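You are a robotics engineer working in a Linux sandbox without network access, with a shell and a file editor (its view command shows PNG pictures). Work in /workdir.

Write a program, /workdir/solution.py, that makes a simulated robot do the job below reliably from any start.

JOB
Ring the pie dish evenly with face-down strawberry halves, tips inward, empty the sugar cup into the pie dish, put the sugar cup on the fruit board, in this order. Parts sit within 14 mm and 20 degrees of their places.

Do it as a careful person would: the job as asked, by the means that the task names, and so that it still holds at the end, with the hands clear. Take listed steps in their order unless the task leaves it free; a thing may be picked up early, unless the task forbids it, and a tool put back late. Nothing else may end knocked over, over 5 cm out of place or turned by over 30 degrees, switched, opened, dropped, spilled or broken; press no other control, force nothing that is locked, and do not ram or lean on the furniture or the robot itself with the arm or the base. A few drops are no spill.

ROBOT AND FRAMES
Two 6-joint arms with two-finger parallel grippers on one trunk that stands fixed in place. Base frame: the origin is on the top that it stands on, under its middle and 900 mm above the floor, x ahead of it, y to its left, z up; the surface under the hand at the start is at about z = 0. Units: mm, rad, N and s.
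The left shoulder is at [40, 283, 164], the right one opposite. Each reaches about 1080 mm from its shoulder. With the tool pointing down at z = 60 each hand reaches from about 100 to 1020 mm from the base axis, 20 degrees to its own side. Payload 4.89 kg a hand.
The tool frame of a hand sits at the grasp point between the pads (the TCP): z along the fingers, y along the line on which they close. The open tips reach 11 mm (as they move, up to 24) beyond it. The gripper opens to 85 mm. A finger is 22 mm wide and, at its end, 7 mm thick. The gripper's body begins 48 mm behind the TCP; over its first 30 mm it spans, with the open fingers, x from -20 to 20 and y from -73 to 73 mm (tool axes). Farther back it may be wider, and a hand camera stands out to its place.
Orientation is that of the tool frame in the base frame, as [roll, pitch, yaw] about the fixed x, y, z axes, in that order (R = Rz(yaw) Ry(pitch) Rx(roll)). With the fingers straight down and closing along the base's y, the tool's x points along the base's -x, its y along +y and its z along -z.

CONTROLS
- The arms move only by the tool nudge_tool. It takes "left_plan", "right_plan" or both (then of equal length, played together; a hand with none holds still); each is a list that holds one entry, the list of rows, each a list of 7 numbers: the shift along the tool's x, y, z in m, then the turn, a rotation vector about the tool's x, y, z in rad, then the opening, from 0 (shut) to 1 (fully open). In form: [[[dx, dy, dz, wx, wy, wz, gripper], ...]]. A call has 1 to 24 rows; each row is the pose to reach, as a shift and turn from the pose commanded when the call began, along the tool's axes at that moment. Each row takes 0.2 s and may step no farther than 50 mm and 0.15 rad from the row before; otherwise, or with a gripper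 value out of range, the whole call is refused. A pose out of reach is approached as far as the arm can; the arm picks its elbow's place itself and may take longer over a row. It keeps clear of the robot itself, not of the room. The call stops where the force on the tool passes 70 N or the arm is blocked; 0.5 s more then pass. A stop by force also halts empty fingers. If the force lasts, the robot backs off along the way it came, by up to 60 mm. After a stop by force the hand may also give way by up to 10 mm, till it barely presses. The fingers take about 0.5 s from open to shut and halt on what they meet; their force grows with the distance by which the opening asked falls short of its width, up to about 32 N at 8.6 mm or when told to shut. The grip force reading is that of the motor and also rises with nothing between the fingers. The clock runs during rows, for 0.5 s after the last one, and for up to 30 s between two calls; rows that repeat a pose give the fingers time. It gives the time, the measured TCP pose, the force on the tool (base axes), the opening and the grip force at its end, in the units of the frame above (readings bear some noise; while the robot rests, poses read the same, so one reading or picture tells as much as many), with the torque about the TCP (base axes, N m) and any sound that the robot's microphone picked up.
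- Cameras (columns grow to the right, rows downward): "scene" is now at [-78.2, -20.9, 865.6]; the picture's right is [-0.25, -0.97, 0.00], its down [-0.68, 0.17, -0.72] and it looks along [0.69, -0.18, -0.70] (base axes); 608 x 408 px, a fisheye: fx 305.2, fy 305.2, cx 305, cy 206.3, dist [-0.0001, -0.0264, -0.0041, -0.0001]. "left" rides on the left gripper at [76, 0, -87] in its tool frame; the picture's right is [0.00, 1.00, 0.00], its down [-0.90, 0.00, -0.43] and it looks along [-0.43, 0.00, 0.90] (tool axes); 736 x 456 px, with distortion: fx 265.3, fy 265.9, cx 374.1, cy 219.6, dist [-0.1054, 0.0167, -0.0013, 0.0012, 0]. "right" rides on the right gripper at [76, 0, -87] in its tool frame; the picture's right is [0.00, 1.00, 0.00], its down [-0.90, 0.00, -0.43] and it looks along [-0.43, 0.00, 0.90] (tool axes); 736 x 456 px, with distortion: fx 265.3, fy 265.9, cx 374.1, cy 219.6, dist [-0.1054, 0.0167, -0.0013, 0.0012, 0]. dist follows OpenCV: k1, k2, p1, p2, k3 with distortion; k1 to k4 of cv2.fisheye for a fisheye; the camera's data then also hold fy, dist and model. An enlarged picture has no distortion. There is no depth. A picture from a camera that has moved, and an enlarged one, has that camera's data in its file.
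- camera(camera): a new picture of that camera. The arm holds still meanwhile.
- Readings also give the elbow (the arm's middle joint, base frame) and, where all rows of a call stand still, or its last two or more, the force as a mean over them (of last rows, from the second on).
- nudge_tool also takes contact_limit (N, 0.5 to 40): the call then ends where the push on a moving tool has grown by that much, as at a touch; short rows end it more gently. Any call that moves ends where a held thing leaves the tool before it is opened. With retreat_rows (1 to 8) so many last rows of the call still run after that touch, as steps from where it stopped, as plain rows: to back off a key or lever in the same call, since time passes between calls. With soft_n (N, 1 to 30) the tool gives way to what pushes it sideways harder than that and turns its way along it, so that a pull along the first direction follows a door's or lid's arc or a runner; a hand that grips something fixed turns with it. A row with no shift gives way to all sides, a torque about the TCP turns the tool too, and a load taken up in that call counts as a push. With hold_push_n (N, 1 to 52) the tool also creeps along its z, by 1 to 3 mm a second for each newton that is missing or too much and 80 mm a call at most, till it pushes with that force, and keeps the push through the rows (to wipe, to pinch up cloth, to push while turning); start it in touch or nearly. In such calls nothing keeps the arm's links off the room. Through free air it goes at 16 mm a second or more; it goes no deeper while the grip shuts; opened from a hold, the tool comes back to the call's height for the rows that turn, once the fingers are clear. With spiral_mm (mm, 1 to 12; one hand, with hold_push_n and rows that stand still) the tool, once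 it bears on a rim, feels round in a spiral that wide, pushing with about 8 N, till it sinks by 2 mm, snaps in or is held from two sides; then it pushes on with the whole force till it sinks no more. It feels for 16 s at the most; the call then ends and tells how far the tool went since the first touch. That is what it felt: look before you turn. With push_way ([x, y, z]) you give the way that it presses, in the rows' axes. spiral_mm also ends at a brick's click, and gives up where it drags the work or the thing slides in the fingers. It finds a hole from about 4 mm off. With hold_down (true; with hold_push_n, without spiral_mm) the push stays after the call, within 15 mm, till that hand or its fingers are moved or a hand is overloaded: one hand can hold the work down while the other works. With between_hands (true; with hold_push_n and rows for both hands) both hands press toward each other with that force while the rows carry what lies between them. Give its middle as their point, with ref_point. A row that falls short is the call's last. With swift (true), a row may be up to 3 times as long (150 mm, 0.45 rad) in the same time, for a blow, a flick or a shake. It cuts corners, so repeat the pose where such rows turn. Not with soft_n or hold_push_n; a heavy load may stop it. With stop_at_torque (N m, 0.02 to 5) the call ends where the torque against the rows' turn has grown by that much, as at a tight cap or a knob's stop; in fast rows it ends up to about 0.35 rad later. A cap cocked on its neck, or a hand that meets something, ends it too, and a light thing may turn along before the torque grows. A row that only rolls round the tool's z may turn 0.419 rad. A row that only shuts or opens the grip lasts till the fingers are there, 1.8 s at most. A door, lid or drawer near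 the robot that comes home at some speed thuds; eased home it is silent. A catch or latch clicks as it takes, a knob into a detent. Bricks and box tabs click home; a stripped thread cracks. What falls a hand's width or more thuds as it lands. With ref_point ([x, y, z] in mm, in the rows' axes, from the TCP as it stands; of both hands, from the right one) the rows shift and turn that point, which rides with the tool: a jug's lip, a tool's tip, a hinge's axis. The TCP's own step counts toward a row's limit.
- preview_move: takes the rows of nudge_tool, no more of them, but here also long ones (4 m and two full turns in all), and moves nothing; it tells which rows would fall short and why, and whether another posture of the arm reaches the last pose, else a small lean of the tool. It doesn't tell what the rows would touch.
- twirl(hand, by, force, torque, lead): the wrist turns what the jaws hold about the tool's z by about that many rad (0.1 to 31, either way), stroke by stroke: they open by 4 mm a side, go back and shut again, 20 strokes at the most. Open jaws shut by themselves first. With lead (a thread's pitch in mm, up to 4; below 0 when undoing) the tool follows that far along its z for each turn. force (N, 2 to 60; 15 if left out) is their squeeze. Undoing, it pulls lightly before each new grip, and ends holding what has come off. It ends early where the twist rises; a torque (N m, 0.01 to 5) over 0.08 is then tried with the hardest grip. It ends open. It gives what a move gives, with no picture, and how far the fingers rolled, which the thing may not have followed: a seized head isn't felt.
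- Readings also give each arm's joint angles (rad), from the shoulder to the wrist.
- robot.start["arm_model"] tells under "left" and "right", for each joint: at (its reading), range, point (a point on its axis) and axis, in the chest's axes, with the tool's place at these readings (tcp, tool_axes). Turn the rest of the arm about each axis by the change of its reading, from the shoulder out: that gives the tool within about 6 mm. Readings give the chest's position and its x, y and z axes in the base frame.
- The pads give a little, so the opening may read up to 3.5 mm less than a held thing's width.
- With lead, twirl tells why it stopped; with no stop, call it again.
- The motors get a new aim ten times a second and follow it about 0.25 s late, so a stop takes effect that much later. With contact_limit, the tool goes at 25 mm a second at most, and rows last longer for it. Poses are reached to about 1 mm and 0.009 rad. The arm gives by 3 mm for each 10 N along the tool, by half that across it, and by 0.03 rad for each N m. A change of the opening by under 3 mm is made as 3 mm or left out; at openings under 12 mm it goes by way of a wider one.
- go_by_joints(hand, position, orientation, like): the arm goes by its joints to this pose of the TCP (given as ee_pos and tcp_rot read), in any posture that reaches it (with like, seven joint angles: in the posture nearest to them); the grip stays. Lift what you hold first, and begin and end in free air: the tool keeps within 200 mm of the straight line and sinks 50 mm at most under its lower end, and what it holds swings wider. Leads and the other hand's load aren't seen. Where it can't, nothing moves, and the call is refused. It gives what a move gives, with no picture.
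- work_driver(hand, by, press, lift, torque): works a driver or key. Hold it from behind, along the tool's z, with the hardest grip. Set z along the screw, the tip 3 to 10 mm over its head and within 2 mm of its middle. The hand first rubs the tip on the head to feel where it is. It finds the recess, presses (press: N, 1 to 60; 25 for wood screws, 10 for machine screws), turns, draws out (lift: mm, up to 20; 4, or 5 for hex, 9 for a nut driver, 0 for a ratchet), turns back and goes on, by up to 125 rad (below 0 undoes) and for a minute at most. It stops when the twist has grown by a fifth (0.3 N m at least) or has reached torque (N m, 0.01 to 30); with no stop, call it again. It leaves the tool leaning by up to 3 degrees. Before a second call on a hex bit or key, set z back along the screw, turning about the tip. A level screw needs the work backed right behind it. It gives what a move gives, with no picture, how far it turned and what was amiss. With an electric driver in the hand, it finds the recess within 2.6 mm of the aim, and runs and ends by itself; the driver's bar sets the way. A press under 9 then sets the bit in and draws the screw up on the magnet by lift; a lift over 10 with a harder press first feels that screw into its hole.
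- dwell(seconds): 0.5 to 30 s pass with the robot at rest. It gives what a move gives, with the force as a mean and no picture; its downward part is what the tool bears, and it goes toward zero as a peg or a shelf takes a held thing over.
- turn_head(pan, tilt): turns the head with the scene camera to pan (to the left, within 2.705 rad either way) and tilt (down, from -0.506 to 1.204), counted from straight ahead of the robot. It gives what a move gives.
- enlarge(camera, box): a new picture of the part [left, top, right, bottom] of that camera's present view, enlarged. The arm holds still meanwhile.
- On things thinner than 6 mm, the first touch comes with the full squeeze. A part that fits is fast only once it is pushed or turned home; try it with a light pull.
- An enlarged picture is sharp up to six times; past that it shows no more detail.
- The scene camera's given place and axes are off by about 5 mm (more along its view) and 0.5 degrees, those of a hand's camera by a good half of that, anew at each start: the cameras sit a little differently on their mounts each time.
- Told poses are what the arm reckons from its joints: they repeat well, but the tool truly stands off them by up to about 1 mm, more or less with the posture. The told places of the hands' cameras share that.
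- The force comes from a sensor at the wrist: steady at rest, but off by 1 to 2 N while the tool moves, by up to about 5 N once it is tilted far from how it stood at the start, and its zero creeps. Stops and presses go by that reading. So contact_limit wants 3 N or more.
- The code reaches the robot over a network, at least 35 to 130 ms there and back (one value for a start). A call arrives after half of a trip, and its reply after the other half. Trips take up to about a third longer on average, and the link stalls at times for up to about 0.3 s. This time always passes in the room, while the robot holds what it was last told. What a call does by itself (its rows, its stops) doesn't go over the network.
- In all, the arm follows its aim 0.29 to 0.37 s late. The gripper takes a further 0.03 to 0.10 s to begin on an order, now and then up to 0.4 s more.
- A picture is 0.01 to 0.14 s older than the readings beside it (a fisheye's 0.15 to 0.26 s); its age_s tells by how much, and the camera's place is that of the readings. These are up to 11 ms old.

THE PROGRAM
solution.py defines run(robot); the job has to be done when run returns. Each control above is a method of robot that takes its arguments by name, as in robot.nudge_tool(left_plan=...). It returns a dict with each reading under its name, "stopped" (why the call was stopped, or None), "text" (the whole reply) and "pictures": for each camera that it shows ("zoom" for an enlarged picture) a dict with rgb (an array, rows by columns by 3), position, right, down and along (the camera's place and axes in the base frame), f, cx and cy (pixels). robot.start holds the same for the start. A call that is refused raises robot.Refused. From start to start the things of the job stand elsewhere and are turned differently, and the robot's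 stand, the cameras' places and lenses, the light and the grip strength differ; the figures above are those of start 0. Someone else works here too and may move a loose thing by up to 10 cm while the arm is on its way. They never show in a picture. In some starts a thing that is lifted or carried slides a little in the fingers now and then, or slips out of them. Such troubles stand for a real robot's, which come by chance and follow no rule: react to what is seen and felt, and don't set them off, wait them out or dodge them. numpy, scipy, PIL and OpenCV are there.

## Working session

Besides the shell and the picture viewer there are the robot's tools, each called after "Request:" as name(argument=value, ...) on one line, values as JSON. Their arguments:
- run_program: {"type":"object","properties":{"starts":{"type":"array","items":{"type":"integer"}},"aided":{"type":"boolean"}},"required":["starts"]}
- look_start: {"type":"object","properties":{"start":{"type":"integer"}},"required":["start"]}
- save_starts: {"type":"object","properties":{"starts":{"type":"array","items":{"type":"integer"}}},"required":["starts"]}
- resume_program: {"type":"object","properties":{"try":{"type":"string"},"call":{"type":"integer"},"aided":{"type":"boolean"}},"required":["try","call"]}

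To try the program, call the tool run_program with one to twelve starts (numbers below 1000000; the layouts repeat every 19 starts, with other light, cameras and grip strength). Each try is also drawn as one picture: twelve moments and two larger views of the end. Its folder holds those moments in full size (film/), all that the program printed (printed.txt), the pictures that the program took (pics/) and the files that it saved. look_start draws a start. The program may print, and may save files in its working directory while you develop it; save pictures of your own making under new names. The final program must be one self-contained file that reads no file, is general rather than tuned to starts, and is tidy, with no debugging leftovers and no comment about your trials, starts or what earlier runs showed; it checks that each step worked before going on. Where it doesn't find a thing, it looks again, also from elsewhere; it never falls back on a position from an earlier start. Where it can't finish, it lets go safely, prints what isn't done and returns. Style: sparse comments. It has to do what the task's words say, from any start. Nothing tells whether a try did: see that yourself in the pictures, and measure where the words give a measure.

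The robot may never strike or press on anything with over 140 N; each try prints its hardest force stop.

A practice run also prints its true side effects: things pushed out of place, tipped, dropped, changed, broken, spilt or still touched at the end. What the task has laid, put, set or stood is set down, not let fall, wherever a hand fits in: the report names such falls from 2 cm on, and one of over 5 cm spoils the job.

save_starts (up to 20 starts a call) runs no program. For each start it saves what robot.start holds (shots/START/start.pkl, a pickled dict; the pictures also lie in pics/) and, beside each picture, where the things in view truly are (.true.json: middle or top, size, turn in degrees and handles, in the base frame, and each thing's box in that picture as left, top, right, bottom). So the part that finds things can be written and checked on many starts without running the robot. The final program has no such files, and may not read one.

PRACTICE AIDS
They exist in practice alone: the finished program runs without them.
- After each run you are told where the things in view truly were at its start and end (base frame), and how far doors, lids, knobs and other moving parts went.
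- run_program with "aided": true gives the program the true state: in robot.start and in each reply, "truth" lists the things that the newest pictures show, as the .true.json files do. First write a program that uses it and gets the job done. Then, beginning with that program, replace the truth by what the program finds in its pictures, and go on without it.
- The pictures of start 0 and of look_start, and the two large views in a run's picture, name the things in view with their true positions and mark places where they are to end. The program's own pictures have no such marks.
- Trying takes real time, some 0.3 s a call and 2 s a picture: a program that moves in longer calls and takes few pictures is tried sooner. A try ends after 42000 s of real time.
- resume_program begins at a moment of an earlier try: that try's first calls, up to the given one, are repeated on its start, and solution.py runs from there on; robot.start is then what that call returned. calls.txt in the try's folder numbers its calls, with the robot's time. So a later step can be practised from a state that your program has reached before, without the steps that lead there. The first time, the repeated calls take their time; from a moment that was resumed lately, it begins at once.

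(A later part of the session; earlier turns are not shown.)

```bash
cd /workdir && ls && wc -l src/*.py && cat src/b_arm.py
```

```text
base.py
build.py
drop.py
exp1.py
exp10.py
exp11.py
exp12.py
exp13.py
exp2.py
exp3.py
exp4_tail.py
exp5_tail.py
exp6_tail.py
exp7_tail.py
exp8_tail.py
exp9_tail.py
fitshape.py
judge.py
mkres.py
mont.py
pics
rec.py
res.py
runs
shots
slips.py
solution.py
src
start0
stop3.py
summ.py
t1.py
t2.py
t3.py
t4.py
t5.py
t6.py
t7.py
t8.py
t9.py
tab.py
vis0.py
  335 src/a_vision.py
  141 src/b_arm.py
  782 src/c_job.py
   47 src/dev.py
 1305 total


# ---------------------------------------------------------------- arms

FULL_GAP = 85.0
CAMERA_OUT, CAMERA_BACK = 76.0, 87.0
TRAVEL_Z, LOOK_Z, PARK_Z = 100.0, 185.0, 320.0


def tips(gap):
    """How far the fingertips reach beyond the TCP."""
    return np.interp(gap, [0, 20, 38, 50, 60, 85], [24.3, 24.3, 23.2, 21.2, 19.1, 11.5])


def tool_axes(yaw, lean=0.0):
    """At yaw 0 the hand camera is on the robot's side; a lean swings the fingers toward the camera."""
    return Rotation.from_euler("ZY", [yaw, lean + np.pi]).as_matrix()


@lru_cache
def hand_shape(gap):
    """Points on the pads, their backs, the knuckles, the body and the camera, in tool axes."""
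    edges = [(11, 0, 0, 38), (11, 7, 0, 38), (7.5, 13.5, 7, 44), (14, 0, 45, 58), (14, 33, 45, 58)]
    fingers = [(x, side * (gap / 2 + out), tips(gap) - up) for wide, out, low, high in edges
               for up in np.arange(low, high, 4) for x in (-wide, 0, wide) for side in (-1, 1)]
    corners = [(-20, 20, -50), (20, 20, -50), (-54, 13, -82), (-54, 13, -122), (64, 13, -92), (87, 13, -82),
               (98, 13, -106), (-12, 68, -75), (12, 68, -75)]
    return np.array(fingers + [(x, side * y, z) for x, y, z in corners for side in (-1, 1)])


def hand_at(xy, z, yaw, lean, gap):
    return np.r_[xy, z] + hand_shape(gap) @ tool_axes(yaw, lean).T


class Arm:
    def __init__(self, robot, side):
        self.robot, self.side = robot, side
        self.base = np.array(robot.start["arm_model"][side]["point"][0][:2])
        self.outward = np.sign(self.base[1])
        self.mount, self.calibrated = np.zeros(6), False
        self.asked_gap = FULL_GAP
        self.read(robot.start)

    def read(self, reply):
        self.pos = np.array(reply[self.side + "_ee_pos"], float)
        self.axes = Rotation.from_euler("xyz", reply[self.side + "_tcp_rot"]).as_matrix()
        self.gap, self.squeeze = reply[self.side + "_finger_gap"], reply[self.side + "_grasp_force"]
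        self.xy, self.z = self.pos[:2], self.pos[2]
        self.lean = np.arctan2(self.axes[2, 0], -self.axes[2, 2])
        self.yaw = bearing(self.axes[:, 1]) - np.pi / 2

    def heading(self, xy):
        """Direction of the arm's plane when its wrist is over xy."""
        return bearing(xy - self.base) + self.outward * np.arcsin(min(134 / dist(xy, self.base), 1))

    def reaches(self, xy, z, yaw, lean=0.0):
        axes = tool_axes(yaw, lean)
        wrist = np.r_[xy, z] - 242 * axes[:, 2]
        heading = self.heading(wrist[:2])
        link = np.cross(axes[:, 2], np.r_[unit(heading + np.pi / 2), 0])
        if dist(link) < 0.25:
            return False
        link /= dist(link)
        forearm_end = wrist - 100 * link
        span = np.hypot((forearm_end[:2] - self.base) @ unit(heading), forearm_end[2] - 164)
        return 200 < span < 800 and forearm_end[2] > 135 and -link @ axes[:, 0] > np.cos(2.85)

    def unwound(self, xy, yaw):
        heading = self.heading(xy)
        return heading + wrap(yaw - heading)

    def play(self, poses, **options):
        rows = [[*(self.axes.T @ (pos - self.pos) / 1000), *Rotation.from_matrix(self.axes.T @ axes).as_rotvec(),
                 gap / FULL_GAP] for pos, axes, gap in poses]
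        reply = self.robot.nudge_tool(**{self.side + "_plan": [np.array(rows).tolist()]}, **options)
        self.read(reply)
        if reply["stopped"]: log("stopped", self.pos, reply["stopped"][:110])  #DEV
        return not reply["stopped"]

    def go(self, xy=None, z=None, yaw=None, lean=None, gap=None, step=40.0, turn=0.13, touch=None):
        """Moves in a straight line; false if it was stopped on the way."""
        xy, z = self.xy if xy is None else xy, self.z if z is None else z
        goal = np.r_[xy, z, self.unwound(xy, self.yaw if yaw is None else yaw), self.lean if lean is None else lean]
        self.asked_gap = self.asked_gap if gap is None else gap
        options = {"contact_limit": touch} if touch else {}
        for _ in range(6):
            here = np.r_[self.pos, self.unwound(self.xy, self.yaw), self.lean]
            count = int(max(dist(goal[:3], here[:3]) / step, dist(goal[3:], here[3:]) / turn)) + 1
            way = np.linspace(here, goal, count + 1)[1:25]
            if not self.play([(p[:3], tool_axes(*p[3:]), self.asked_gap) for p in way], **options):
                return False
            if count <= 24:
                return True
        return False

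    def grip(self, *gaps):
        """Drives the fingers through these openings and lets them settle."""
        self.asked_gap = gaps[-1]
        self.play([(self.pos, self.axes, gap) for gap in gaps for _ in range(2)])

    def travel(self, xy, z, yaw, lean=0.0, gap=None):
        """Goes there with an empty hand, over everything on the counter."""
        if self.z < TRAVEL_Z - 5 and dist(xy, self.xy) > 25:
            self.go(z=TRAVEL_Z)
        if z < TRAVEL_Z - 5 and dist(xy, self.xy) > 25:
            self.go(xy, TRAVEL_Z, yaw, lean, gap)
        return self.go(xy, z, yaw, lean, gap)

    def park(self):
        spot = self.base + [380, 90 * self.outward]
        if dist(self.xy, spot) > 20:
            if self.z < LOOK_Z - 10:
                self.go(self.xy + 25 * unit(bearing(self.base - self.xy)) * (self.z > 60), LOOK_Z)
            self.go(spot, PARK_Z, 0.0, 0.0)

    def vantage(self, xy, z, yaws=None):
        """A hand pose at height z whose camera looks down on xy, or None."""
        ahead = CAMERA_OUT - 0.17 * (z + CAMERA_BACK)
        options = [(abs(aside) + 8 * abs(wrap(yaw - self.yaw)),
                    xy + ahead * unit(yaw) + aside * unit(yaw + np.pi / 2), yaw)
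                   for yaw in (circle(16) if yaws is None else yaws) for aside in np.linspace(-0.8, 0.8, 9) * z]
        for _, spot, yaw in sorted(options, key=lambda option: option[0]):
            if self.reaches(spot, z, yaw):
                return spot, z, yaw
        return None

    def look(self, xy=None, z=0.0, radius=0.0):
        """A picture; enlarged on the disc round xy if one is given."""
        if xy is not None:
            lens = View(self.robot.start["pictures"][self.side], np.zeros(6))
            lens.told_origin = self.pos + self.axes @ [CAMERA_OUT, 0, -CAMERA_BACK]
            lens.told_axes = lens.told_axes @ self.start_axes() @ self.axes.T
            ring = lens.pixels(xy + radius * COMPASS.T, z)
            low, high = np.clip(ring.min(0), 0, lens.size), np.clip(ring.max(0), 0, lens.size)
            if np.all(high - low > 40):
                reply = self.robot.enlarge(camera=self.side, box=[int(v) for v in (*low, *high)])
                return View(reply["pictures"]["zoom"], self.mount)
        return View(self.robot.camera(camera=self.side)["pictures"][self.side], self.mount)

    def start_axes(self):
        return Rotation.from_euler("xyz", self.robot.start[self.side + "_tcp_rot"]).as_matrix()
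```

```bash
cd /workdir && cat src/c_job.py
```

```text
# ---------------------------------------------------------------- the job

COUNTER_MIDDLE, COUNTER_REACH = np.array([620.0, 0.0]), np.array([240.0, 700.0])
RING_R = 53.0            # the cut ends then lie just inside the dish's wall
GRIP_BACK = 7.5          # a half is held this far behind its middle, where it is widest
OPEN_GAP, HOLD_GAP, RELEASE_GAP, SLIDE_GAP = 47.0, 31.2, 41.5, 14.0
PRESS_HEIGHT = 15.0      # where the fingertips meet the back of a half
CARRY_Z = 71.5           # a held half just clears the dish's rim
CUP_GRIP_Z, CUP_CARRY_Z, CUP_GAP = 30.0, 77.0, 62.0
CUP_LEAN, POUR_LEAN = np.radians(56), np.radians(-70)


class GiveUp(Exception):
    pass


def grip_point(xy, tip):
    return xy - GRIP_BACK * unit(tip)


def rim_of(half):
    """Points round a half where it is widest."""
    rim = ON_END[np.abs(ON_END[:, 2] - 10) < 1] if half.on_end else FACE_DOWN[FACE_DOWN[:, 2] < 0.1]
    flat = half.xy + rim[:, :2] @ [unit(half.tip), unit(half.tip + np.pi / 2)]
    return np.c_[flat, np.full(len(flat), half.z + (11 if half.face_up or half.on_end else 1))]


def turning_poses(half):
    """Where the hand takes a face-up or standing half, and where it has turned that half past its balance."""
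    poses = ((-10, 29, 22), (3, 27, -22)) if half.on_end else ((-19.7, 24.5, 63), (-0.5, 31.5, -52))
    return [(half.xy + along * unit(half.tip), half.z + height, half.tip + np.pi, np.radians(lean))
            for along, height, lean in poses]


def likely_cups(views):
    """Places that look like the cup, the likeliest first."""
    rims = find_rims(views, COUNTER_MIDDLE, COUNTER_REACH, CUP_R, CUP_H, 1.5, 16)
    return [xy for xy, _ in sorted(rims, key=lambda rim: -rim[1] - steel_look(views, rim[0], CUP_H))[:3]]


class Job:
    def __init__(self, robot):
        self.robot = robot
        self.arms = [Arm(robot, "left"), Arm(robot, "right")]
        self.arm = None
        self.dish = self.board = self.slipped_at = None
        self.inside, self.outside, self.bystanders, self.cup_guesses = [], [], [], []
        self.failed_grips, self.slides = [], []
        self.count = 0
        self.tolerance = 6.5, np.radians(11)
        self.cup_full = True

    def use(self, arm):
        """Gives the working space to this arm."""
        for other in self.arms:
            if other is not arm:
                other.park()
        self.arm = arm
        return arm

    def nearest_arm(self, xy):
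        return min(self.arms, key=lambda arm: dist(arm.base, xy))

    def look_down_on(self, xy, z, radius, height=LOOK_Z):
        """A picture from above, by the working arm if it gets there."""
        arm = self.arm or self.nearest_arm(xy)
        pose = arm.vantage(xy, height)
        if pose is None:
            arm = self.nearest_arm(xy)
            pose = arm.vantage(xy, height)
        if pose is None:
            raise GiveUp("a thing is out of reach")
        self.use(arm).travel(*pose)
        return arm.look(xy, z, radius)

    # ------------------------------------------------------------ finding things

    def survey(self, attempt):
        """Wide pictures of the counter from both hands, from another place at each attempt."""
        x, spread, z, yaw = [(640, 0, 290, 0.0), (600, 80, 260, 0.5), (670, -30, 250, -0.4)][attempt % 3]
        spots = [np.array([x, 170.0 + spread]), np.array([x, -300.0 - spread])]
        for arm in self.arms:
            if arm.z < LOOK_Z - 10:
                arm.go(z=LOOK_Z)
        for arm, spot in sorted(zip(self.arms, spots), key=lambda pair: pair[0] is not self.arm):
            arm.go(spot, z, yaw * arm.outward, 0.0, FULL_GAP)
        tag("survey")  #DEV
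        return [view for arm in self.arms for view in (arm.look(), arm.look(arm.xy - 30 * unit(arm.yaw), 20, 170))]

    def level_at(self, xy):
        if self.dish is not None and dist(xy, self.dish) < DISH_R - 8:
            return FLOOR_Z
        return BOARD_Z if off_board(self.board, xy) < 0 else 0.0

    def halves_in(self, view):
        """Every red thing of about a half's size, as (half, outline)."""
        found = []
        for blob in red_blobs(view):
            seen = view.cast(blob.rays, 15.0)
            widths = np.ptp(seen @ COMPASS, axis=0)
            if widths.min() > 14 and 28 < widths.max() < 100:
                found.append((fit_half(view, blob, self.level_at(seen.mean(0))), blob.rays))
        return found

    def find_laden_board(self):
        """Finds the board by the halves on it; gives the pictures in which it was found."""
        for attempt in range(3):
            views = self.survey(attempt)
            fits = [fit_half(view, blob, BOARD_Z) for view in views for blob in red_blobs(view)]
            spots = np.array([half.xy for half in fits if half.misfit < 1.6]).reshape(-1, 2)
            while len(spots):
                near = dist(spots[:, None], spots) < 130
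                group = near[near.sum(1).argmax()]
                self.board, score = max((find_board(view, spots[group].mean(0), 90) for view in views[::2]),
                                        key=lambda found: found[1])
                log("board", score); check("fruit board", self.board.xy)  #DEV
                if score > 0.5 and (off_board(self.board, spots[group]) < 0).mean() > 0.5:
                    return views
                spots = spots[~group]
        raise GiveUp("the fruit board was not found")

    def first_look(self):
        opening = [View(self.robot.start["pictures"][arm.side], arm.mount) for arm in self.arms]
        views = self.find_laden_board()
        for view in opening:
            things = [half for half, _ in self.halves_in(view)]
            self.bystanders += [half.xy for half in things if half.z != BOARD_Z]
            self.count = max(self.count, sum(half.z == BOARD_Z and half.misfit < 3 for half in things))
        self.cup_guesses = likely_cups(views)
        log("cups", self.cup_guesses); check("sugar cup", self.cup_guesses[0])  #DEV
        self.find_dish(views)
        self.use(self.nearest_arm(self.board.xy))
        self.look_at_board()
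        self.count = max(self.count, len(self.outside))
        if not self.count:
            raise GiveUp("no strawberry halves were found")

    def find_dish(self, views=None):
        for attempt in range(3):
            guesses = find_rims(views or self.survey(attempt), COUNTER_MIDDLE, COUNTER_REACH, DISH_R - 2, DISH_H - 2,
                                1.5, 3)
            log("dishes", guesses); check("pie dish", guesses[0][0])  #DEV
            if any(self.see_dish(xy) for xy, score in guesses if score > 0.35):
                return
            views = None
        raise GiveUp("the pie dish was not found")

    def see_dish(self, near):
        """Measures the dish and the halves in it from above; false if it is not near that place."""
        for _ in range(2):
            tag("dish")  #DEV
            view = self.look_down_on(near, DISH_H, DISH_R + 10)
            (xy, score), = find_rims([view], near, 40, DISH_R - 0.5, DISH_H - 1, 0.7)
            log("dish", score); check("pie dish", xy)  #DEV
            if score < 0.35:
                return False
            if dist(xy, near) < 12:
                self.dish = xy
                self.inside = [half for half, _ in self.halves_in(view) if dist(half.xy, xy) < FLOOR_R]
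                for half in self.inside: check("strawberry half", half.xy, half)  #DEV
                return True
            near = xy
        return False

    def look_into_dish(self):
        if not self.see_dish(self.dish):
            self.find_dish()

    def look_at_board(self):
        """Measures the board and the halves on it."""
        for attempt in range(4):
            tag("board")  #DEV
            view = self.look_down_on(self.board.xy, BOARD_Z, 400, 240.0)
            board, score = find_board(view, self.board.xy, 130)
            log("board", score); check("fruit board", board.xy)  #DEV
            if score < 0.5:
                self.board = max((find_board(wide, self.board.xy, 200) for wide in self.survey(attempt)[::2]),
                                 key=lambda found: found[1])[0]
                continue
            settled, self.board = dist(board.xy, self.board.xy) < 25, board
            if settled:
                self.outside = [half for half, _ in self.halves_in(view) if half.z == BOARD_Z]
                for half in self.outside: check("strawberry half", half.xy, half)  #DEV
                return
        raise GiveUp("the fruit board was not found")

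    def strays_in(self, view):
        """Halves near the board or the dish that are not accounted for, the likeliest first."""
        known = self.bystanders + [other.xy for other in self.inside + self.outside]
        return sorted((half for half, _ in self.halves_in(view)
                       if min(off_board(self.board, half.xy), dist(half.xy, self.dish) - DISH_R) < 140
                       and self.aside(half.xy) > -140 and all(dist(half.xy, xy) > 20 for xy in known)
                       and dist(half.xy, self.dish) > FLOOR_R - 10), key=lambda half: half.misfit)

    def find_strays(self, attempt):
        """Looks round the board and the dish for missing halves, then closely, and not through the glass."""
        tag("stray")  #DEV
        spots = [self.board.xy + share * (self.dish - self.board.xy)
                 for share in ((0.5, 0.0, 1.0), (0.3, 0.8, -0.3, 1.3))[attempt % 2]]
        for spot in spots if self.slipped_at is None else [self.slipped_at] + spots:
            for guess in self.strays_in(self.look_down_on(spot, 0.0, 500, 240.0 + 30 * (attempt % 2)))[:3]:
                view = self.look_down_on(guess.xy + 35 * unit(bearing(guess.xy - self.dish)), 0.0, 130)
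                self.outside += [half for half in self.strays_in(view) if dist(half.xy, guess.xy) < 60
                                 and half.misfit < 3 + 2 * attempt][:self.missing()]
                for half in self.outside: check("strawberry half", half.xy, half)  #DEV
                if not self.missing():
                    return

    def missing(self):
        return max(self.count - len(self.inside) - len(self.outside), 0)

    def aside(self, xy):
        """How far a point lies beyond the row in which the board and the dish stand."""
        return xy[0] - (self.board.xy[0] + self.dish[0]) / 2

    def calibrate(self, arm, halves):
        """Finds how the hand camera really sits, from the halves seen from three sides."""
        halves = [half for half in halves if half.misfit < GOOD_FIT and not half.face_up]
        if arm.calibrated or len(halves) < 3:
            return
        self.use(arm)
        middle = np.mean([half.xy for half in halves], 0)
        while not arm.reaches(middle, 150, arm.heading(middle)):
            middle = middle + 15 * unit(bearing(arm.base - middle))
        sightings = []
        tag("calib")  #DEV
        for turn, height in ((-1.7, 150), (0.0, 110), (1.7, 150)):
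            arm.travel(middle, height, arm.heading(middle) + turn, gap=FULL_GAP)
            view = arm.look()
            for half, rays in self.halves_in(view):
                k = int(np.argmin([dist(half.xy, other.xy) for other in halves]))
                if half.misfit < GOOD_FIT and dist(half.xy, halves[k].xy) < 14:
                    sightings.append((view, rays, k))
        if len(sightings) >= 8 and len({id(view) for view, _, _ in sightings}) == 3:
            error = calibrate(arm.mount, sightings, halves)
            log("calib", arm.side, len(sightings), error, arm.mount[:3], np.degrees(arm.mount[3:]))  #DEV
            arm.calibrated = error < 0.9
            if not arm.calibrated:
                arm.mount[:] = 0

    # ------------------------------------------------------------ room for the fingers

    def neighbours(self, half):
        return [other for other in self.inside + self.outside if dist(other.xy, half.xy) > 15]

    def room(self, points, level, others):
        """About how far points over this level stay from the dish's wall, the board and other halves."""
        xy, z = points[:, :2], points[:, 2]
        beyond_wall = dist(xy, self.dish) - np.interp(z, [0, DISH_H], [FLOOR_R + 3.5, DISH_R - 1.5])
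        gaps = [np.maximum((-beyond_wall if level == FLOOR_Z else beyond_wall) - 2, z - DISH_H - 1)]
        if level < BOARD_Z:
            gaps.append(np.maximum(off_board(self.board, xy), z - BOARD_Z))
        for other in others:
            along, across = [unit(other.tip), unit(other.tip + np.pi / 2)] @ (xy - other.xy).T
            up = np.maximum(z - other.z - 18 * (other.face_up or other.misfit > GOOD_FIT) - 25 * other.on_end, 0)
            gaps.append(np.max([np.hypot(across, up) - np.interp(along, *np.transpose(PROFILE)),
                                np.abs(along) - PROFILE[-1][0], z - other.z - (45 if other.on_end else 25)], 0))
        return float(np.min(gaps))

    def grip_room(self, half, others, gap=RELEASE_GAP):
        """The room that the fingers have round a half; none where it may lean on the board or hide behind glass."""
        hand = hand_at(grip_point(half.xy, half.tip), half.z + tips(gap), half.tip, 0.0, gap)
        room = min(self.room(hand, half.z, others), abs(off_board(self.board, half.xy)) - 8)
        if half.z == 0:
            room = min(room, off_board(self.board, rim_of(half)[:, :2]).min() + 1, dist(half.xy, self.dish) - 138)
        return room

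    def untried(self, half):
        return all(dist(half.xy, xy) > 5 for xy in self.failed_grips)

    def can_grip(self, half):
        return half.misfit < GOOD_FIT and self.untried(half) and self.grip_room(half, self.neighbours(half)) > 1.5

    def can_turn(self, arm, half, others):
        poses, margin = turning_poses(half), 2 if half.on_end else 8
        return ((half.on_end or off_board(self.board, half.xy) < -35) and all(arm.reaches(*pose) for pose in poses)
                and arm.reaches(half.xy, TRAVEL_Z, half.tip + np.pi)
                and all(self.room(hand_at(*pose, OPEN_GAP), half.z, others) > margin for pose in poses))

    # ------------------------------------------------------------ planning the ring

    def places(self, phase):
        return [(self.dish + RING_R * unit(angle), wrap(angle + np.pi)) for angle in phase + circle(self.count)]

    def sort_ring(self, phase):
        """For the ring at this phase: its free places, and the halves in the dish that are on none."""
        free, misplaced = [], list(self.inside)
        for xy, tip in self.places(phase):
            sitting = [k for k, half in enumerate(misplaced) if half.misfit < GOOD_FIT and not half.face_up
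                       and dist(half.xy, xy) < self.tolerance[0] and abs(wrap(half.tip - tip)) < self.tolerance[1]]
            if sitting:
                misplaced.pop(sitting[0])
            else:
                free.append((xy, tip))
        return free, misplaced

    def ring_phases(self):
        """The phase that the halves in the dish have set, or else a choice of phases."""
< truncated lines 301-467 >
..., yaw, step=2, touch=3):
            arm.go(xy + length * way, z, yaw, 0.0, step=4, touch=3)
            arm.go(arm.xy - 2.5 * way)
        arm.go(z=TRAVEL_Z, step=15)

    def turn_over(self, arm, half):
        """Takes a half with the hand laid back, turns it till it leans toward its face and lets it down."""
        self.begin_on(arm, half)
        log("turn", arm.side, half.xy)  #DEV
        half = half if half.on_end else self.hover(arm, half, 0.0, OPEN_GAP)
        if half is not None:
            (xy, z, yaw, lean), end = turning_poses(half)
            arm.travel(xy, z + 42, yaw, lean, OPEN_GAP)
            if arm.go(xy, z, yaw, lean, step=4, touch=3) and self.squeeze_lightly(arm):
                arm.go(z=end[1] + 18, step=10)
                arm.go(end[0], end[1] + 18, *end[2:], turn=0.1)
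                arm.go(*end, step=1.2, touch=3)
                log("turned", arm.z - end[1], arm.squeeze)  #DEV
            else:
                self.failed_grips.append(half.xy)
            arm.grip(OPEN_GAP)
        arm.go(z=TRAVEL_Z, step=15)

    def move_half(self, half, place):
        _, arm, flip = self.way_to_carry(half, *place)
        log("move", arm.side, half.xy, "->", place[0], "flip", flip, "up" * half.face_up)  #DEV
        self.begin_on(arm, half)
        half = self.take_half(arm, half, flip)
        if half is not None:
            lift = arm.z - half.z
            arm.go(z=CARRY_Z, step=15)
            for spot, insist in ((place, False), ((half.xy, half.tip), True)):
                if not self.holds_half(arm) or self.lay_half(arm, spot, flip, lift, insist):
                    break
            if arm.asked_gap < RELEASE_GAP:
                log("SLIPPED", arm.pos)  #DEV
                self.slipped_at = arm.xy
        arm.go(z=TRAVEL_Z, step=20)

    def hover(self, arm, half, flip, gap):
        """Brings the open hand over a half; gives it as seen from there, or None if the plan no longer holds."""
        tag("hover")  #DEV
        planned = half
        for _ in range(3):
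            arm.travel(grip_point(half.xy, half.tip), CARRY_Z, half.tip + np.pi + flip, 0.0, gap)
            seen = [other for other, _ in self.halves_in(arm.look(half.xy, half.z + 8 * half.face_up, 52))
                    if dist(other.xy, half.xy) < 25 and other.misfit < GOOD_FIT]
            if not seen:
                log("not seen", planned.xy)  #DEV
                self.failed_grips.append(planned.xy)
                return None
            before, half = half, min(seen, key=lambda other: other.misfit)
            check("strawberry half", half.xy, half)  #DEV
            if dist(half.xy, before.xy) < 8 and abs(wrap(half.tip - before.tip)) < 0.18:
                if half.face_up == planned.face_up and self.grip_room(half, self.neighbours(planned)) > 0:
                    return half
                break
            if not arm.reaches(grip_point(half.xy, half.tip), TRAVEL_Z, half.tip + np.pi + flip):
                break
        log("replan", half.xy)  #DEV
        if half.z == FLOOR_Z:
            self.failed_grips.append(planned.xy)
        else:
            self.outside.append(half)
        return None

    def take_half(self, arm, half, flip):
        """Grips a half lightly across its width; gives it as last seen, or None."""
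        gap = OPEN_GAP if self.grip_room(half, self.neighbours(half), OPEN_GAP) > 4 else RELEASE_GAP
        half = self.hover(arm, half, flip, gap)
        if half is None:
            return None
        xy, yaw = grip_point(half.xy, half.tip), half.tip + np.pi + flip
        ground = half.z + tips(gap)
        arm.go(xy, CARRY_Z - 5, yaw, 0.0)
        if arm.go(xy, ground + 4, yaw, 0.0, step=5, touch=3):
            arm.go(xy, ground - 4, yaw, 0.0, step=1.5, touch=3)
        log("touch", arm.z - ground, gap)  #DEV
        if arm.z < ground + 3.5:
            half = half._replace(z=arm.z - tips(gap))
            arm.go(xy, half.z + tips(34) + 0.7, yaw, 0.0)
            if self.squeeze_lightly(arm):
                return half
            arm.grip(gap)
        self.failed_grips.append(half.xy)
        return None

    def squeeze_lightly(self, arm):
        """Shuts in one go to 4 or 5 mm under the half's width; a harder grip would crush it."""
        arm.grip(HOLD_GAP)
        log("grip", arm.gap, arm.squeeze)  #DEV
        if arm.squeeze < 2.0:
            arm.grip(RELEASE_GAP, arm.gap - 4.6)
            log("grip2", arm.gap, arm.squeeze)  #DEV
        return arm.squeeze >= 2.0

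    def holds_half(self, arm):
        return arm.squeeze > 0.8

    def lay_half(self, arm, place, flip, lift, insist=False):
        """Carries the held half, whose face is `lift` under the TCP, to a place and sets it down."""
        xy, yaw = grip_point(*place), place[1] + np.pi + flip
        arm.go(xy, CARRY_Z, yaw, 0.0, step=30)
        if not self.holds_half(arm):
            return False
        tag("held")  #DEV
        view = arm.look()
        expected = arm.xy + GRIP_BACK * unit(place[1])
        held = sorted((fit_half(view, blob, arm.z - lift) for blob in red_blobs(view)
                       if dist(view.cast(blob.rays, arm.z - lift).mean(0), expected) < 25),
                      key=lambda half: half.misfit)
        log("held", arm.gap, arm.squeeze, [(h.xy - expected, np.degrees(wrap(h.tip - place[1])), h.misfit) for h in held])  #DEV
        if held and held[0].misfit < GOOD_FIT:
            twist = np.clip(wrap(place[1] - held[0].tip), -0.3, 0.3)
            offset = held[0].xy - arm.xy
            yaw, xy = yaw + twist, place[0] - dist(offset) * unit(bearing(offset) + twist)
        ground = self.level_at(place[0]) + lift
        if arm.go(xy, ground + 30, yaw, 0.0, touch=4) and arm.go(xy, ground + 6, yaw, 0.0, step=4, touch=3):
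            arm.go(xy, ground + 0.5, yaw, 0.0, step=1.5, touch=3)
        log("laid", arm.z - ground, arm.squeeze)  #DEV
        if not self.holds_half(arm) or (arm.z > ground + 7 and not insist):
            arm.go(z=CARRY_Z, step=15)
            return False
        arm.grip(RELEASE_GAP)
        arm.go(z=CARRY_Z, step=12)
        return True

    # ------------------------------------------------------------ the sugar

    def cup_yaws(self, arm, xy, z, leans=(CUP_LEAN,)):
        """Hand headings, best first, at which these leans are within reach; the fingers point inward."""
        yaws = arm.outward * np.pi / 2 + np.radians(sorted(range(-165, 181, 15), key=abs))
        return [yaw for yaw in yaws if all(arm.reaches(xy, z, yaw, lean) for lean in leans)]

    def clear_of_dish(self, xy, yaw):
        """Whether the leaning hand round a cup at xy stays off the dish's rim."""
        hand = np.array([(along, side * out) for along, out in ((-24, 40), (0, 42), (30, 58), (52, 73)) for side in (-1, 1)])
        off = dist(xy + hand @ [unit(yaw), unit(yaw + np.pi / 2)], self.dish) - DISH_R
        return np.all(off > 5) or np.all(off < -12)

    def see_cup(self, view, near, rim_z, reach):
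        """The middle of the upright cup's rim, or None; notes whether sugar is left in it."""
        (xy, score), = find_rims([view], near, reach, CUP_R, rim_z - 0.5, 0.4)
        grains = graininess(view, xy, rim_z - CUP_H + 8)
        log("cup", score, grains, steel_look([view], xy, rim_z)); check("sugar cup", xy)  #DEV
        if score < 0.85:
            return None
        self.cup_full, self.cup_guesses = grains > 0.018, [xy]
        return xy

    def cup_below(self, arm, near, rim_z, reach):
        return self.see_cup(arm.look(near, rim_z, CUP_R + reach + 8), near, rim_z, reach)

    def find_cup(self):
        """Looks down on the likely places, and over the whole counter again if it is at none."""
        for attempt in range(4):
            tag("findcup")  #DEV
            for near in self.cup_guesses:
                arm, rim_z = self.nearest_arm(near), self.level_at(near) + CUP_H
                pose = arm.vantage(near, LOOK_Z)
                if pose:
                    self.use(arm).travel(*pose)
                    xy = self.cup_below(arm, near, rim_z, 40)
                    if xy is not None:
                        return xy
            self.cup_guesses = likely_cups(self.survey(attempt))
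        raise GiveUp("the sugar cup was not found standing")

    def holds_cup(self, arm):
        return abs(arm.gap - 2 * CUP_R) < 7 and arm.squeeze > 8

    def take_cup(self):
        """Takes the cup from the side and lifts it; gives the arm that holds it."""
        for attempt in range(5):
            xy = self.find_cup()
            tag("cup")  #DEV
            arm, level = self.nearest_arm(xy), self.level_at(xy)
            yaws = sorted(self.cup_yaws(arm, xy, level + CUP_GRIP_Z), key=lambda yaw: not self.clear_of_dish(xy, yaw))
            if not yaws:
                raise GiveUp("the sugar cup is out of reach")
            yaw = yaws[attempt // 2 * 3 % len(yaws)]
            self.use(arm).travel(xy, level + TRAVEL_Z, yaw, CUP_LEAN, CUP_GAP)
            xy = self.cup_below(arm, xy, level + CUP_H, 25)
            if xy is None:
                continue
            arm.go(xy, level + CUP_GRIP_Z + 45, yaw, CUP_LEAN)
            if arm.go(xy, level + CUP_GRIP_Z, yaw, CUP_LEAN, step=4, touch=4):
                seen = self.cup_below(arm, xy, level + CUP_H, 12)
                if seen is not None and dist(seen, xy) < 7:
                    arm.grip(0)
                    log("cupgrip", arm.gap, arm.squeeze)  #DEV
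                    if self.holds_cup(arm):
                        arm.go(z=CUP_CARRY_Z, step=12)
                    if self.holds_cup(arm):
                        return arm
                    arm.grip(CUP_GAP)
            arm.go(z=TRAVEL_Z + level, step=15)
        raise GiveUp("the sugar cup could not be taken")

    def carry_cup(self, arm, xy, z, yaw, lean=CUP_LEAN, **pace):
        """Moves the held cup; false if it has slipped out, or met something."""
        moved = self.holds_cup(arm) and arm.go(xy, z, yaw, lean, **pace)
        self.cup_guesses = [arm.xy]
        return moved and self.holds_cup(arm)

    def stand_cup(self, arm, xy, yaw):
        """Carries the cup to a place, sets it down and lifts the hand off."""
        ground = CUP_GRIP_Z + self.level_at(xy)
        if self.carry_cup(arm, xy, CUP_CARRY_Z, yaw, step=25):
            tag("stand")  #DEV
            seen = self.cup_below(arm, xy, CUP_CARRY_Z - CUP_GRIP_Z + CUP_H, 14)
            xy = xy if seen is None else xy + arm.xy - seen
            if self.carry_cup(arm, xy, ground + 10, yaw, step=5, touch=4):
                self.carry_cup(arm, xy, ground - 8, yaw, step=1.5, touch=3)
            log("stood", arm.z - ground)  #DEV
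        self.let_go(arm)

    def ring_below(self, arm):
        """Whether the ring is where it was last seen, by the parts of it that show past the cup."""
        view = arm.look()
        parts = [view.cast(blob.rays, FLOOR_Z + 8) for blob in red_blobs(view)]
        matches = sum(any(dist(part, half.xy).max() < 33 for part in parts) for half in self.inside)
        log("ring below", matches)  #DEV
        return matches >= len(self.inside) - 2

    def tip_cup(self, arm, xy, yaw, steepest):
        """Turns the cup over above xy and back, with the camera kept above the dish."""
        for lean, turn in ((-0.35, 0.1), (-0.79, 0.035), (-1.01, 0.035), (steepest, 0.05)):
            z = max(CUP_CARRY_Z, 68 - CAMERA_OUT * np.sin(lean) - CAMERA_BACK * np.cos(lean))
            if not self.carry_cup(arm, xy, z, yaw, lean, turn=turn):
                break
        else:
            self.robot.dwell(seconds=1.5)
        arm.go(xy, max(arm.z - 25, CUP_CARRY_Z + 10), yaw, max(arm.lean, -0.5), turn=0.1)
        arm.go(xy, CUP_CARRY_Z, yaw, CUP_LEAN, turn=0.1)

    def pour(self):
        """Empties the cup into the middle of the ring; gives the arm that still holds it, if one does."""
        confirmed = False
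        for _ in range(5):
            arm = self.take_cup()
            tag("pour")  #DEV
            home = arm.xy, arm.yaw
            for steepest in POUR_LEAN - np.radians([0, 12, 20]):
                yaws = self.cup_yaws(arm, self.dish, 110, [CUP_LEAN, 0, steepest])
                if not yaws:
                    break
                xy = self.dish + 10 * unit(yaws[0])
                if not self.carry_cup(arm, xy, CUP_CARRY_Z, yaws[0], step=25) or not (confirmed or self.ring_below(arm)):
                    break
                self.tip_cup(arm, xy, yaws[0], steepest)
                if not self.holds_cup(arm):
                    break
                self.cup_below(arm, xy, CUP_CARRY_Z - CUP_GRIP_Z + CUP_H, 14)
                if not self.cup_full:
                    return arm
            self.stand_cup(arm, *home)
            self.find_cup()
            if not self.cup_full:
                return None
            dish = self.dish
            self.lay_ring()
            confirmed = dist(dish, self.dish) < 10
        raise GiveUp("the sugar would not leave the cup")

    def put_cup_away(self, arm):
        for _ in range(5):
            arm = arm or self.take_cup()
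            xy = self.board.xy
            while not self.cup_yaws(arm, xy, CUP_GRIP_Z + BOARD_Z) and dist(xy, arm.xy) > 10:
                xy = xy + 10 * unit(bearing(arm.xy - xy))
            yaws = self.cup_yaws(arm, xy, CUP_GRIP_Z + BOARD_Z) or [arm.yaw]
            self.stand_cup(arm, xy, max(yaws, key=lambda yaw: self.clear_of_dish(xy, yaw)))
            self.look_at_board()
            if dist(self.find_cup(), self.board.xy) < 9:
                return
            arm = None
        raise GiveUp("the sugar cup would not stay on the board")

    def let_go(self, arm):
        """Opens the hand, after lowering whatever it still holds till that touches down."""
        if arm.squeeze > 0.8 and arm.z > CUP_GRIP_Z + BOARD_Z + 12:
            arm.go(z=tips(arm.gap), step=3, touch=4)
        arm.grip(min(arm.gap + 17, FULL_GAP))
        arm.go(z=max(arm.z, TRAVEL_Z + BOARD_Z), step=15)

    def work(self):
        """Does the job; names each step as it begins."""
        yield "ring the pie dish with the halves"
        self.first_look()
        self.calibrate(self.arm, self.outside)
        self.lay_ring()
        self.look_at_board()
        yield "empty the sugar cup into the dish"
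        self.calibrate(self.nearest_arm(self.cup_guesses[0]), self.inside)
        self.lay_ring()
        self.tolerance = 11.0, np.radians(17)
        arm = self.pour()
        yield "put the cup on the fruit board"
        self.put_cup_away(arm)
        yield "check that the ring still holds"
        self.lay_ring()


def run(robot):
    robot = Rec(robot)  #DEV
    job, step = Job(robot), None
    try:
        for step in job.work():
            pass
    except (GiveUp, robot.Refused) as reason:
        print(f"Not done from this step on: {step} ({reason})")
        if job.arm:
            job.let_go(job.arm)
    for arm in job.arms:
        arm.park()
```

```bash
cd /workdir && sed -n 298,470p src/c_job.py
```

```text
    def ring_phases(self):
        """The phase that the halves in the dish have set, or else a choice of phases."""
        angles = np.array([bearing(half.xy - self.dish) for half in self.inside])
        if len(angles):
            phase = min(angles, key=lambda angle: len(self.sort_ring(angle)[0]))
            off = wrap((angles - phase) * self.count) / self.count
            phase += off[np.abs(off) < 0.12].mean()
            if len(self.sort_ring(phase)[0]) < self.count:
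                return [phase]
        return circle(8) / self.count

    def way_to_carry(self, half, xy, tip):
        """The handiest (effort, arm, flip) to take a half to a place; flip 0 has the camera on the tip's side."""
        ways = [(1000.0, None, 0.0)]
        for arm in self.arms:
            for flip in (0.0, np.pi):
                ends = [(grip_point(*end), end[1] + np.pi + flip) for end in ((half.xy, half.tip), (xy, tip))]
                if all(arm.reaches(spot, TRAVEL_Z, yaw) for spot, yaw in ends):
                    swing = abs(arm.unwound(*ends[0]) - arm.unwound(*ends[1]))
                    stretch = max(dist(spot, arm.base) for spot, _ in ends)
                    effort = swing + max(stretch - 800, 0) / 30 + 2 * (arm is not self.arm) + 1.5 * (flip > 0)
                    ways.append((effort, arm, flip))
        return min(ways, key=lambda way: way[0])

    def match(self, phase, ready):
        """Matches loose halves to free places; gives the whole effort, a ready half to go first and its place."""
        free, misplaced = self.sort_ring(phase)
        loose = misplaced + self.outside
        effort = np.array([[self.way_to_carry(half, *place)[0] for place in free] for half in loose])
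        for i, half in enumerate(loose):
            for k, (xy, _) in enumerate(free):
                if any(other is not half and dist(other.xy, xy) < 50 for other in misplaced):
                    effort[i, k] += 100
        pairs = list(zip(*linear_sum_assignment(effort)))
        first = [(i, k) for i, k in pairs if any(loose[i] is half for half in ready)]
        if not first:
            return np.inf, ready[0], None
        i, k = min(first, key=lambda pair: effort[pair] + dist(loose[pair[0]].xy, free[pair[1]][0]) / 80)
        return sum(effort[pair] for pair in pairs), loose[i], free[k] if effort[i, k] < 100 else None

    def spot_on_board(self, half):
        """A free place on the board near the dish; for a face-up half, if may be, one where it can be turned."""
        arm, others = self.nearest_arm(self.board.xy), self.neighbours(half)
        spots = Grid(self.board.xy, 132, 12).xy.reshape(-1, 2)
        spots = [xy for xy in spots[np.argsort(dist(spots, self.dish))] if off_board(self.board, xy) < -30
                 and dist(xy, half.xy) > 20 and all(dist(xy, other.xy) > 52 for other in others)]
        for xy in spots if half.face_up else []:
            for tip in -arm.outward * np.pi / 2 + np.radians([0, 30, -30]):
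                if (off_board(self.board, xy) < -45 and self.way_to_carry(half, xy, tip)[1] and all(
                        self.can_turn(arm, Half(xy + 6 * way, tip, BOARD_Z, 0.0, True), others)
                        for way in unit(circle(4)))):
                    return xy, tip
        for xy in spots:
            for tip in half.tip + circle(6):
                if self.grip_room(Half(xy, tip, BOARD_Z, 0.0, False), others) > 6 and self.way_to_carry(half, xy, tip)[1]:
                    return xy, tip
        raise GiveUp("a strawberry half is out of reach")

    def slide_goals(self, half):
        """(Cost, goal) of the slides that may free a half for the fingers; the cost is below zero if they do."""
        others = self.neighbours(half)
        at_first = min(self.room(rim_of(half), half.z, others), 0)
        for way in unit(circle(36)):
            cost = 3.0 * sum(dist(xy, half.xy) < 15 and way @ tried > 0.9 for xy, tried in self.slides)
            for length in (9, 14, 20, 28, *range(36, 140, 10)):
                moved = half._replace(xy=half.xy + length * way)
                cost += max(at_first - 1.5 - self.room(rim_of(moved), half.z, others), 0) ** 2 / 2
                if cost > 40 or (half.z == BOARD_Z and off_board(self.board, moved.xy) > -10):
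                    break
                astray = max(abs(self.aside(moved.xy) + 25) - 85, 0) / 4 * (half.z == 0)
                room = self.grip_room(moved, others)
                yield cost + astray + length / 40 - min(room, 10) / 2 + 6 * (room < 2.5), moved.xy

    def slide_hold(self, half, goal, height):
        """The best (arm, xy, z, yaw, gap) to slide a half: under the fingertips, or loosely between the fingers."""
        move, holds = goal - half.xy, []
        if height == PRESS_HEIGHT:
            middle, gap, turns, others = grip_point(half.xy, half.tip), SLIDE_GAP, circle(8), []
        else:
            reach = (rim_of(half)[:, :2] - half.xy) @ move / dist(move)
            middle = half.xy + (reach.min() + reach.max()) / 2 * move / dist(move)
            gap, turns, others = round(np.ptp(reach) + 7), circle(2), self.neighbours(half)
        for turn, shift in product(turns, (0, -4, 4, -8, 8)):
            yaw = bearing(move) + np.pi / 2 + turn
            xy, z = middle + shift * unit(yaw), half.z + height + tips(gap)
            room = min(self.room(hand_at(xy + share * move, z, yaw, 0.0, gap), half.z, others)
                       for share in np.linspace(0, 1, 6))
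            for arm in self.arms:
                if room > 1 and arm.reaches(xy, TRAVEL_Z, yaw) and arm.reaches(xy + move, TRAVEL_Z, yaw):
                    effort = 0.3 * (arm is not self.arm) + 0.05 * abs(wrap(yaw - arm.heading(xy)))
                    holds.append((2 * abs(np.sin(turn)) + abs(shift) / 4 - min(room, 4) + effort, arm, xy, z, yaw, gap))
        return min(holds, key=lambda hold: hold[0])[1:] if holds else None

    def best_slide(self, halves):
        """The (cost, half, goal, hold) that best frees one of these; only a face-down half follows the fingertips."""
        plans = [(cost + extra[half.face_up or half.on_end], half, goal, height)
                 for half in halves for cost, goal in self.slide_goals(half)
                 for height, extra in ((PRESS_HEIGHT, (0, 6)), (3.5, (5, 0)), (8, (6, 0.5)), (13.5, (9, 3.5)))]
        for cost, half, goal, height in sorted(plans, key=lambda plan: plan[0])[:500]:
            hold = self.slide_hold(half, goal, height)
            if hold:
                return cost, half, goal, hold
        return np.inf, halves[0], None, None

    def lay_ring(self):
        """Looks, makes one move and looks again, till every place of the ring is taken."""
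        searches = 0
        for _ in range(10 * self.count):
            self.look_into_dish()
            phases = self.ring_phases()
            free, misplaced = self.sort_ring(phases[0])
            if not free:
                return
            if self.missing():
                self.look_at_board()
            if self.missing():
                self.find_strays(searches)
                searches = searches + 1 if self.missing() else 0
            if misplaced or self.outside:
                self.make_move(phases, misplaced or self.outside)
            elif searches > 3:
                raise GiveUp("a strawberry half is missing")
        raise GiveUp("the halves would not stay in their places")

    def make_move(self, phases, loose):
        free = [half for half in loose if self.can_grip(half)]
        ready = [half for half in free if not half.face_up]
        if ready:
            _, half, place = min((self.match(phase, ready) for phase in phases), key=lambda plan: plan[0])
            return self.move_half(half, place or self.spot_on_board(half))
        for half in free + [half for half in loose if half.on_end and self.untried(half)]:
            for arm in self.arms:
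                if self.can_turn(arm, half, self.neighbours(half)):
                    return self.turn_over(arm, half)
        if free:
            return self.move_half(free[0], self.spot_on_board(free[0]))
        cost, half, goal, hold = self.best_slide(loose)
        in_the_way = [other for other in self.inside if dist(other.xy, half.xy) < 58 and self.can_grip(other)]
        if cost > 0 and in_the_way and half.z == FLOOR_Z:
            other = min(in_the_way, key=lambda other: self.grip_room(half, [other]))
            return self.move_half(other, self.spot_on_board(other))
        if hold is None:
            raise GiveUp("a strawberry half lies where the fingers cannot get at it")
        log("slide", half.xy, "->", goal, "cost", cost, "gap", hold[-1], "h", hold[2] - half.z - tips(hold[-1]), "up" * half.face_up)  #DEV
        return self.slide_half(half, goal, *hold)

    # ------------------------------------------------------------ handling halves

    def begin_on(self, arm, half):
        if not arm.calibrated:
            self.calibrate(arm, min(self.inside, self.outside, key=lambda halves: len(halves) < 3 or min(
                dist(other.xy, arm.base) for other in halves) / 2000))
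        self.outside = [other for other in self.outside if other is not half]
        self.use(arm)

    def slide_half(self, half, goal, arm, xy, z, yaw, gap):
        """Draws a half over its ground, where the fingers have no room to grip it."""
        self.begin_on(arm, half)
        way, length = unit(bearing(goal - half.xy)), dist(goal, half.xy) + 3.5
        self.slides.append((half.xy, way))
        self.slipped_at = goal
        arm.travel(xy, TRAVEL_Z, yaw, gap=gap)
        if gap == SLIDE_GAP:
            if arm.go(xy, z + 34, yaw, 0.0, step=5, touch=3):
                arm.go(xy, z - 6, yaw, 0.0, step=1.2, touch=3)
            log("pressed", arm.z - z)  #DEV
            arm.play([(arm.pos + np.r_[along * way, 0], arm.axes, gap)
                      for along in np.linspace(0, length, min(int(length / 4.5) + 2, 25))[1:]], hold_push_n=2)
        elif arm.go(xy, half.z + tips(gap) + 45, yaw, 0.0, step=5, touch=3) and arm.go(xy, z, yaw, step=2, touch=3):
            arm.go(xy + length * way, z, yaw, 0.0, step=4, touch=3)
            arm.go(arm.xy - 2.5 * way)
        arm.go(z=TRAVEL_Z, step=15)
```

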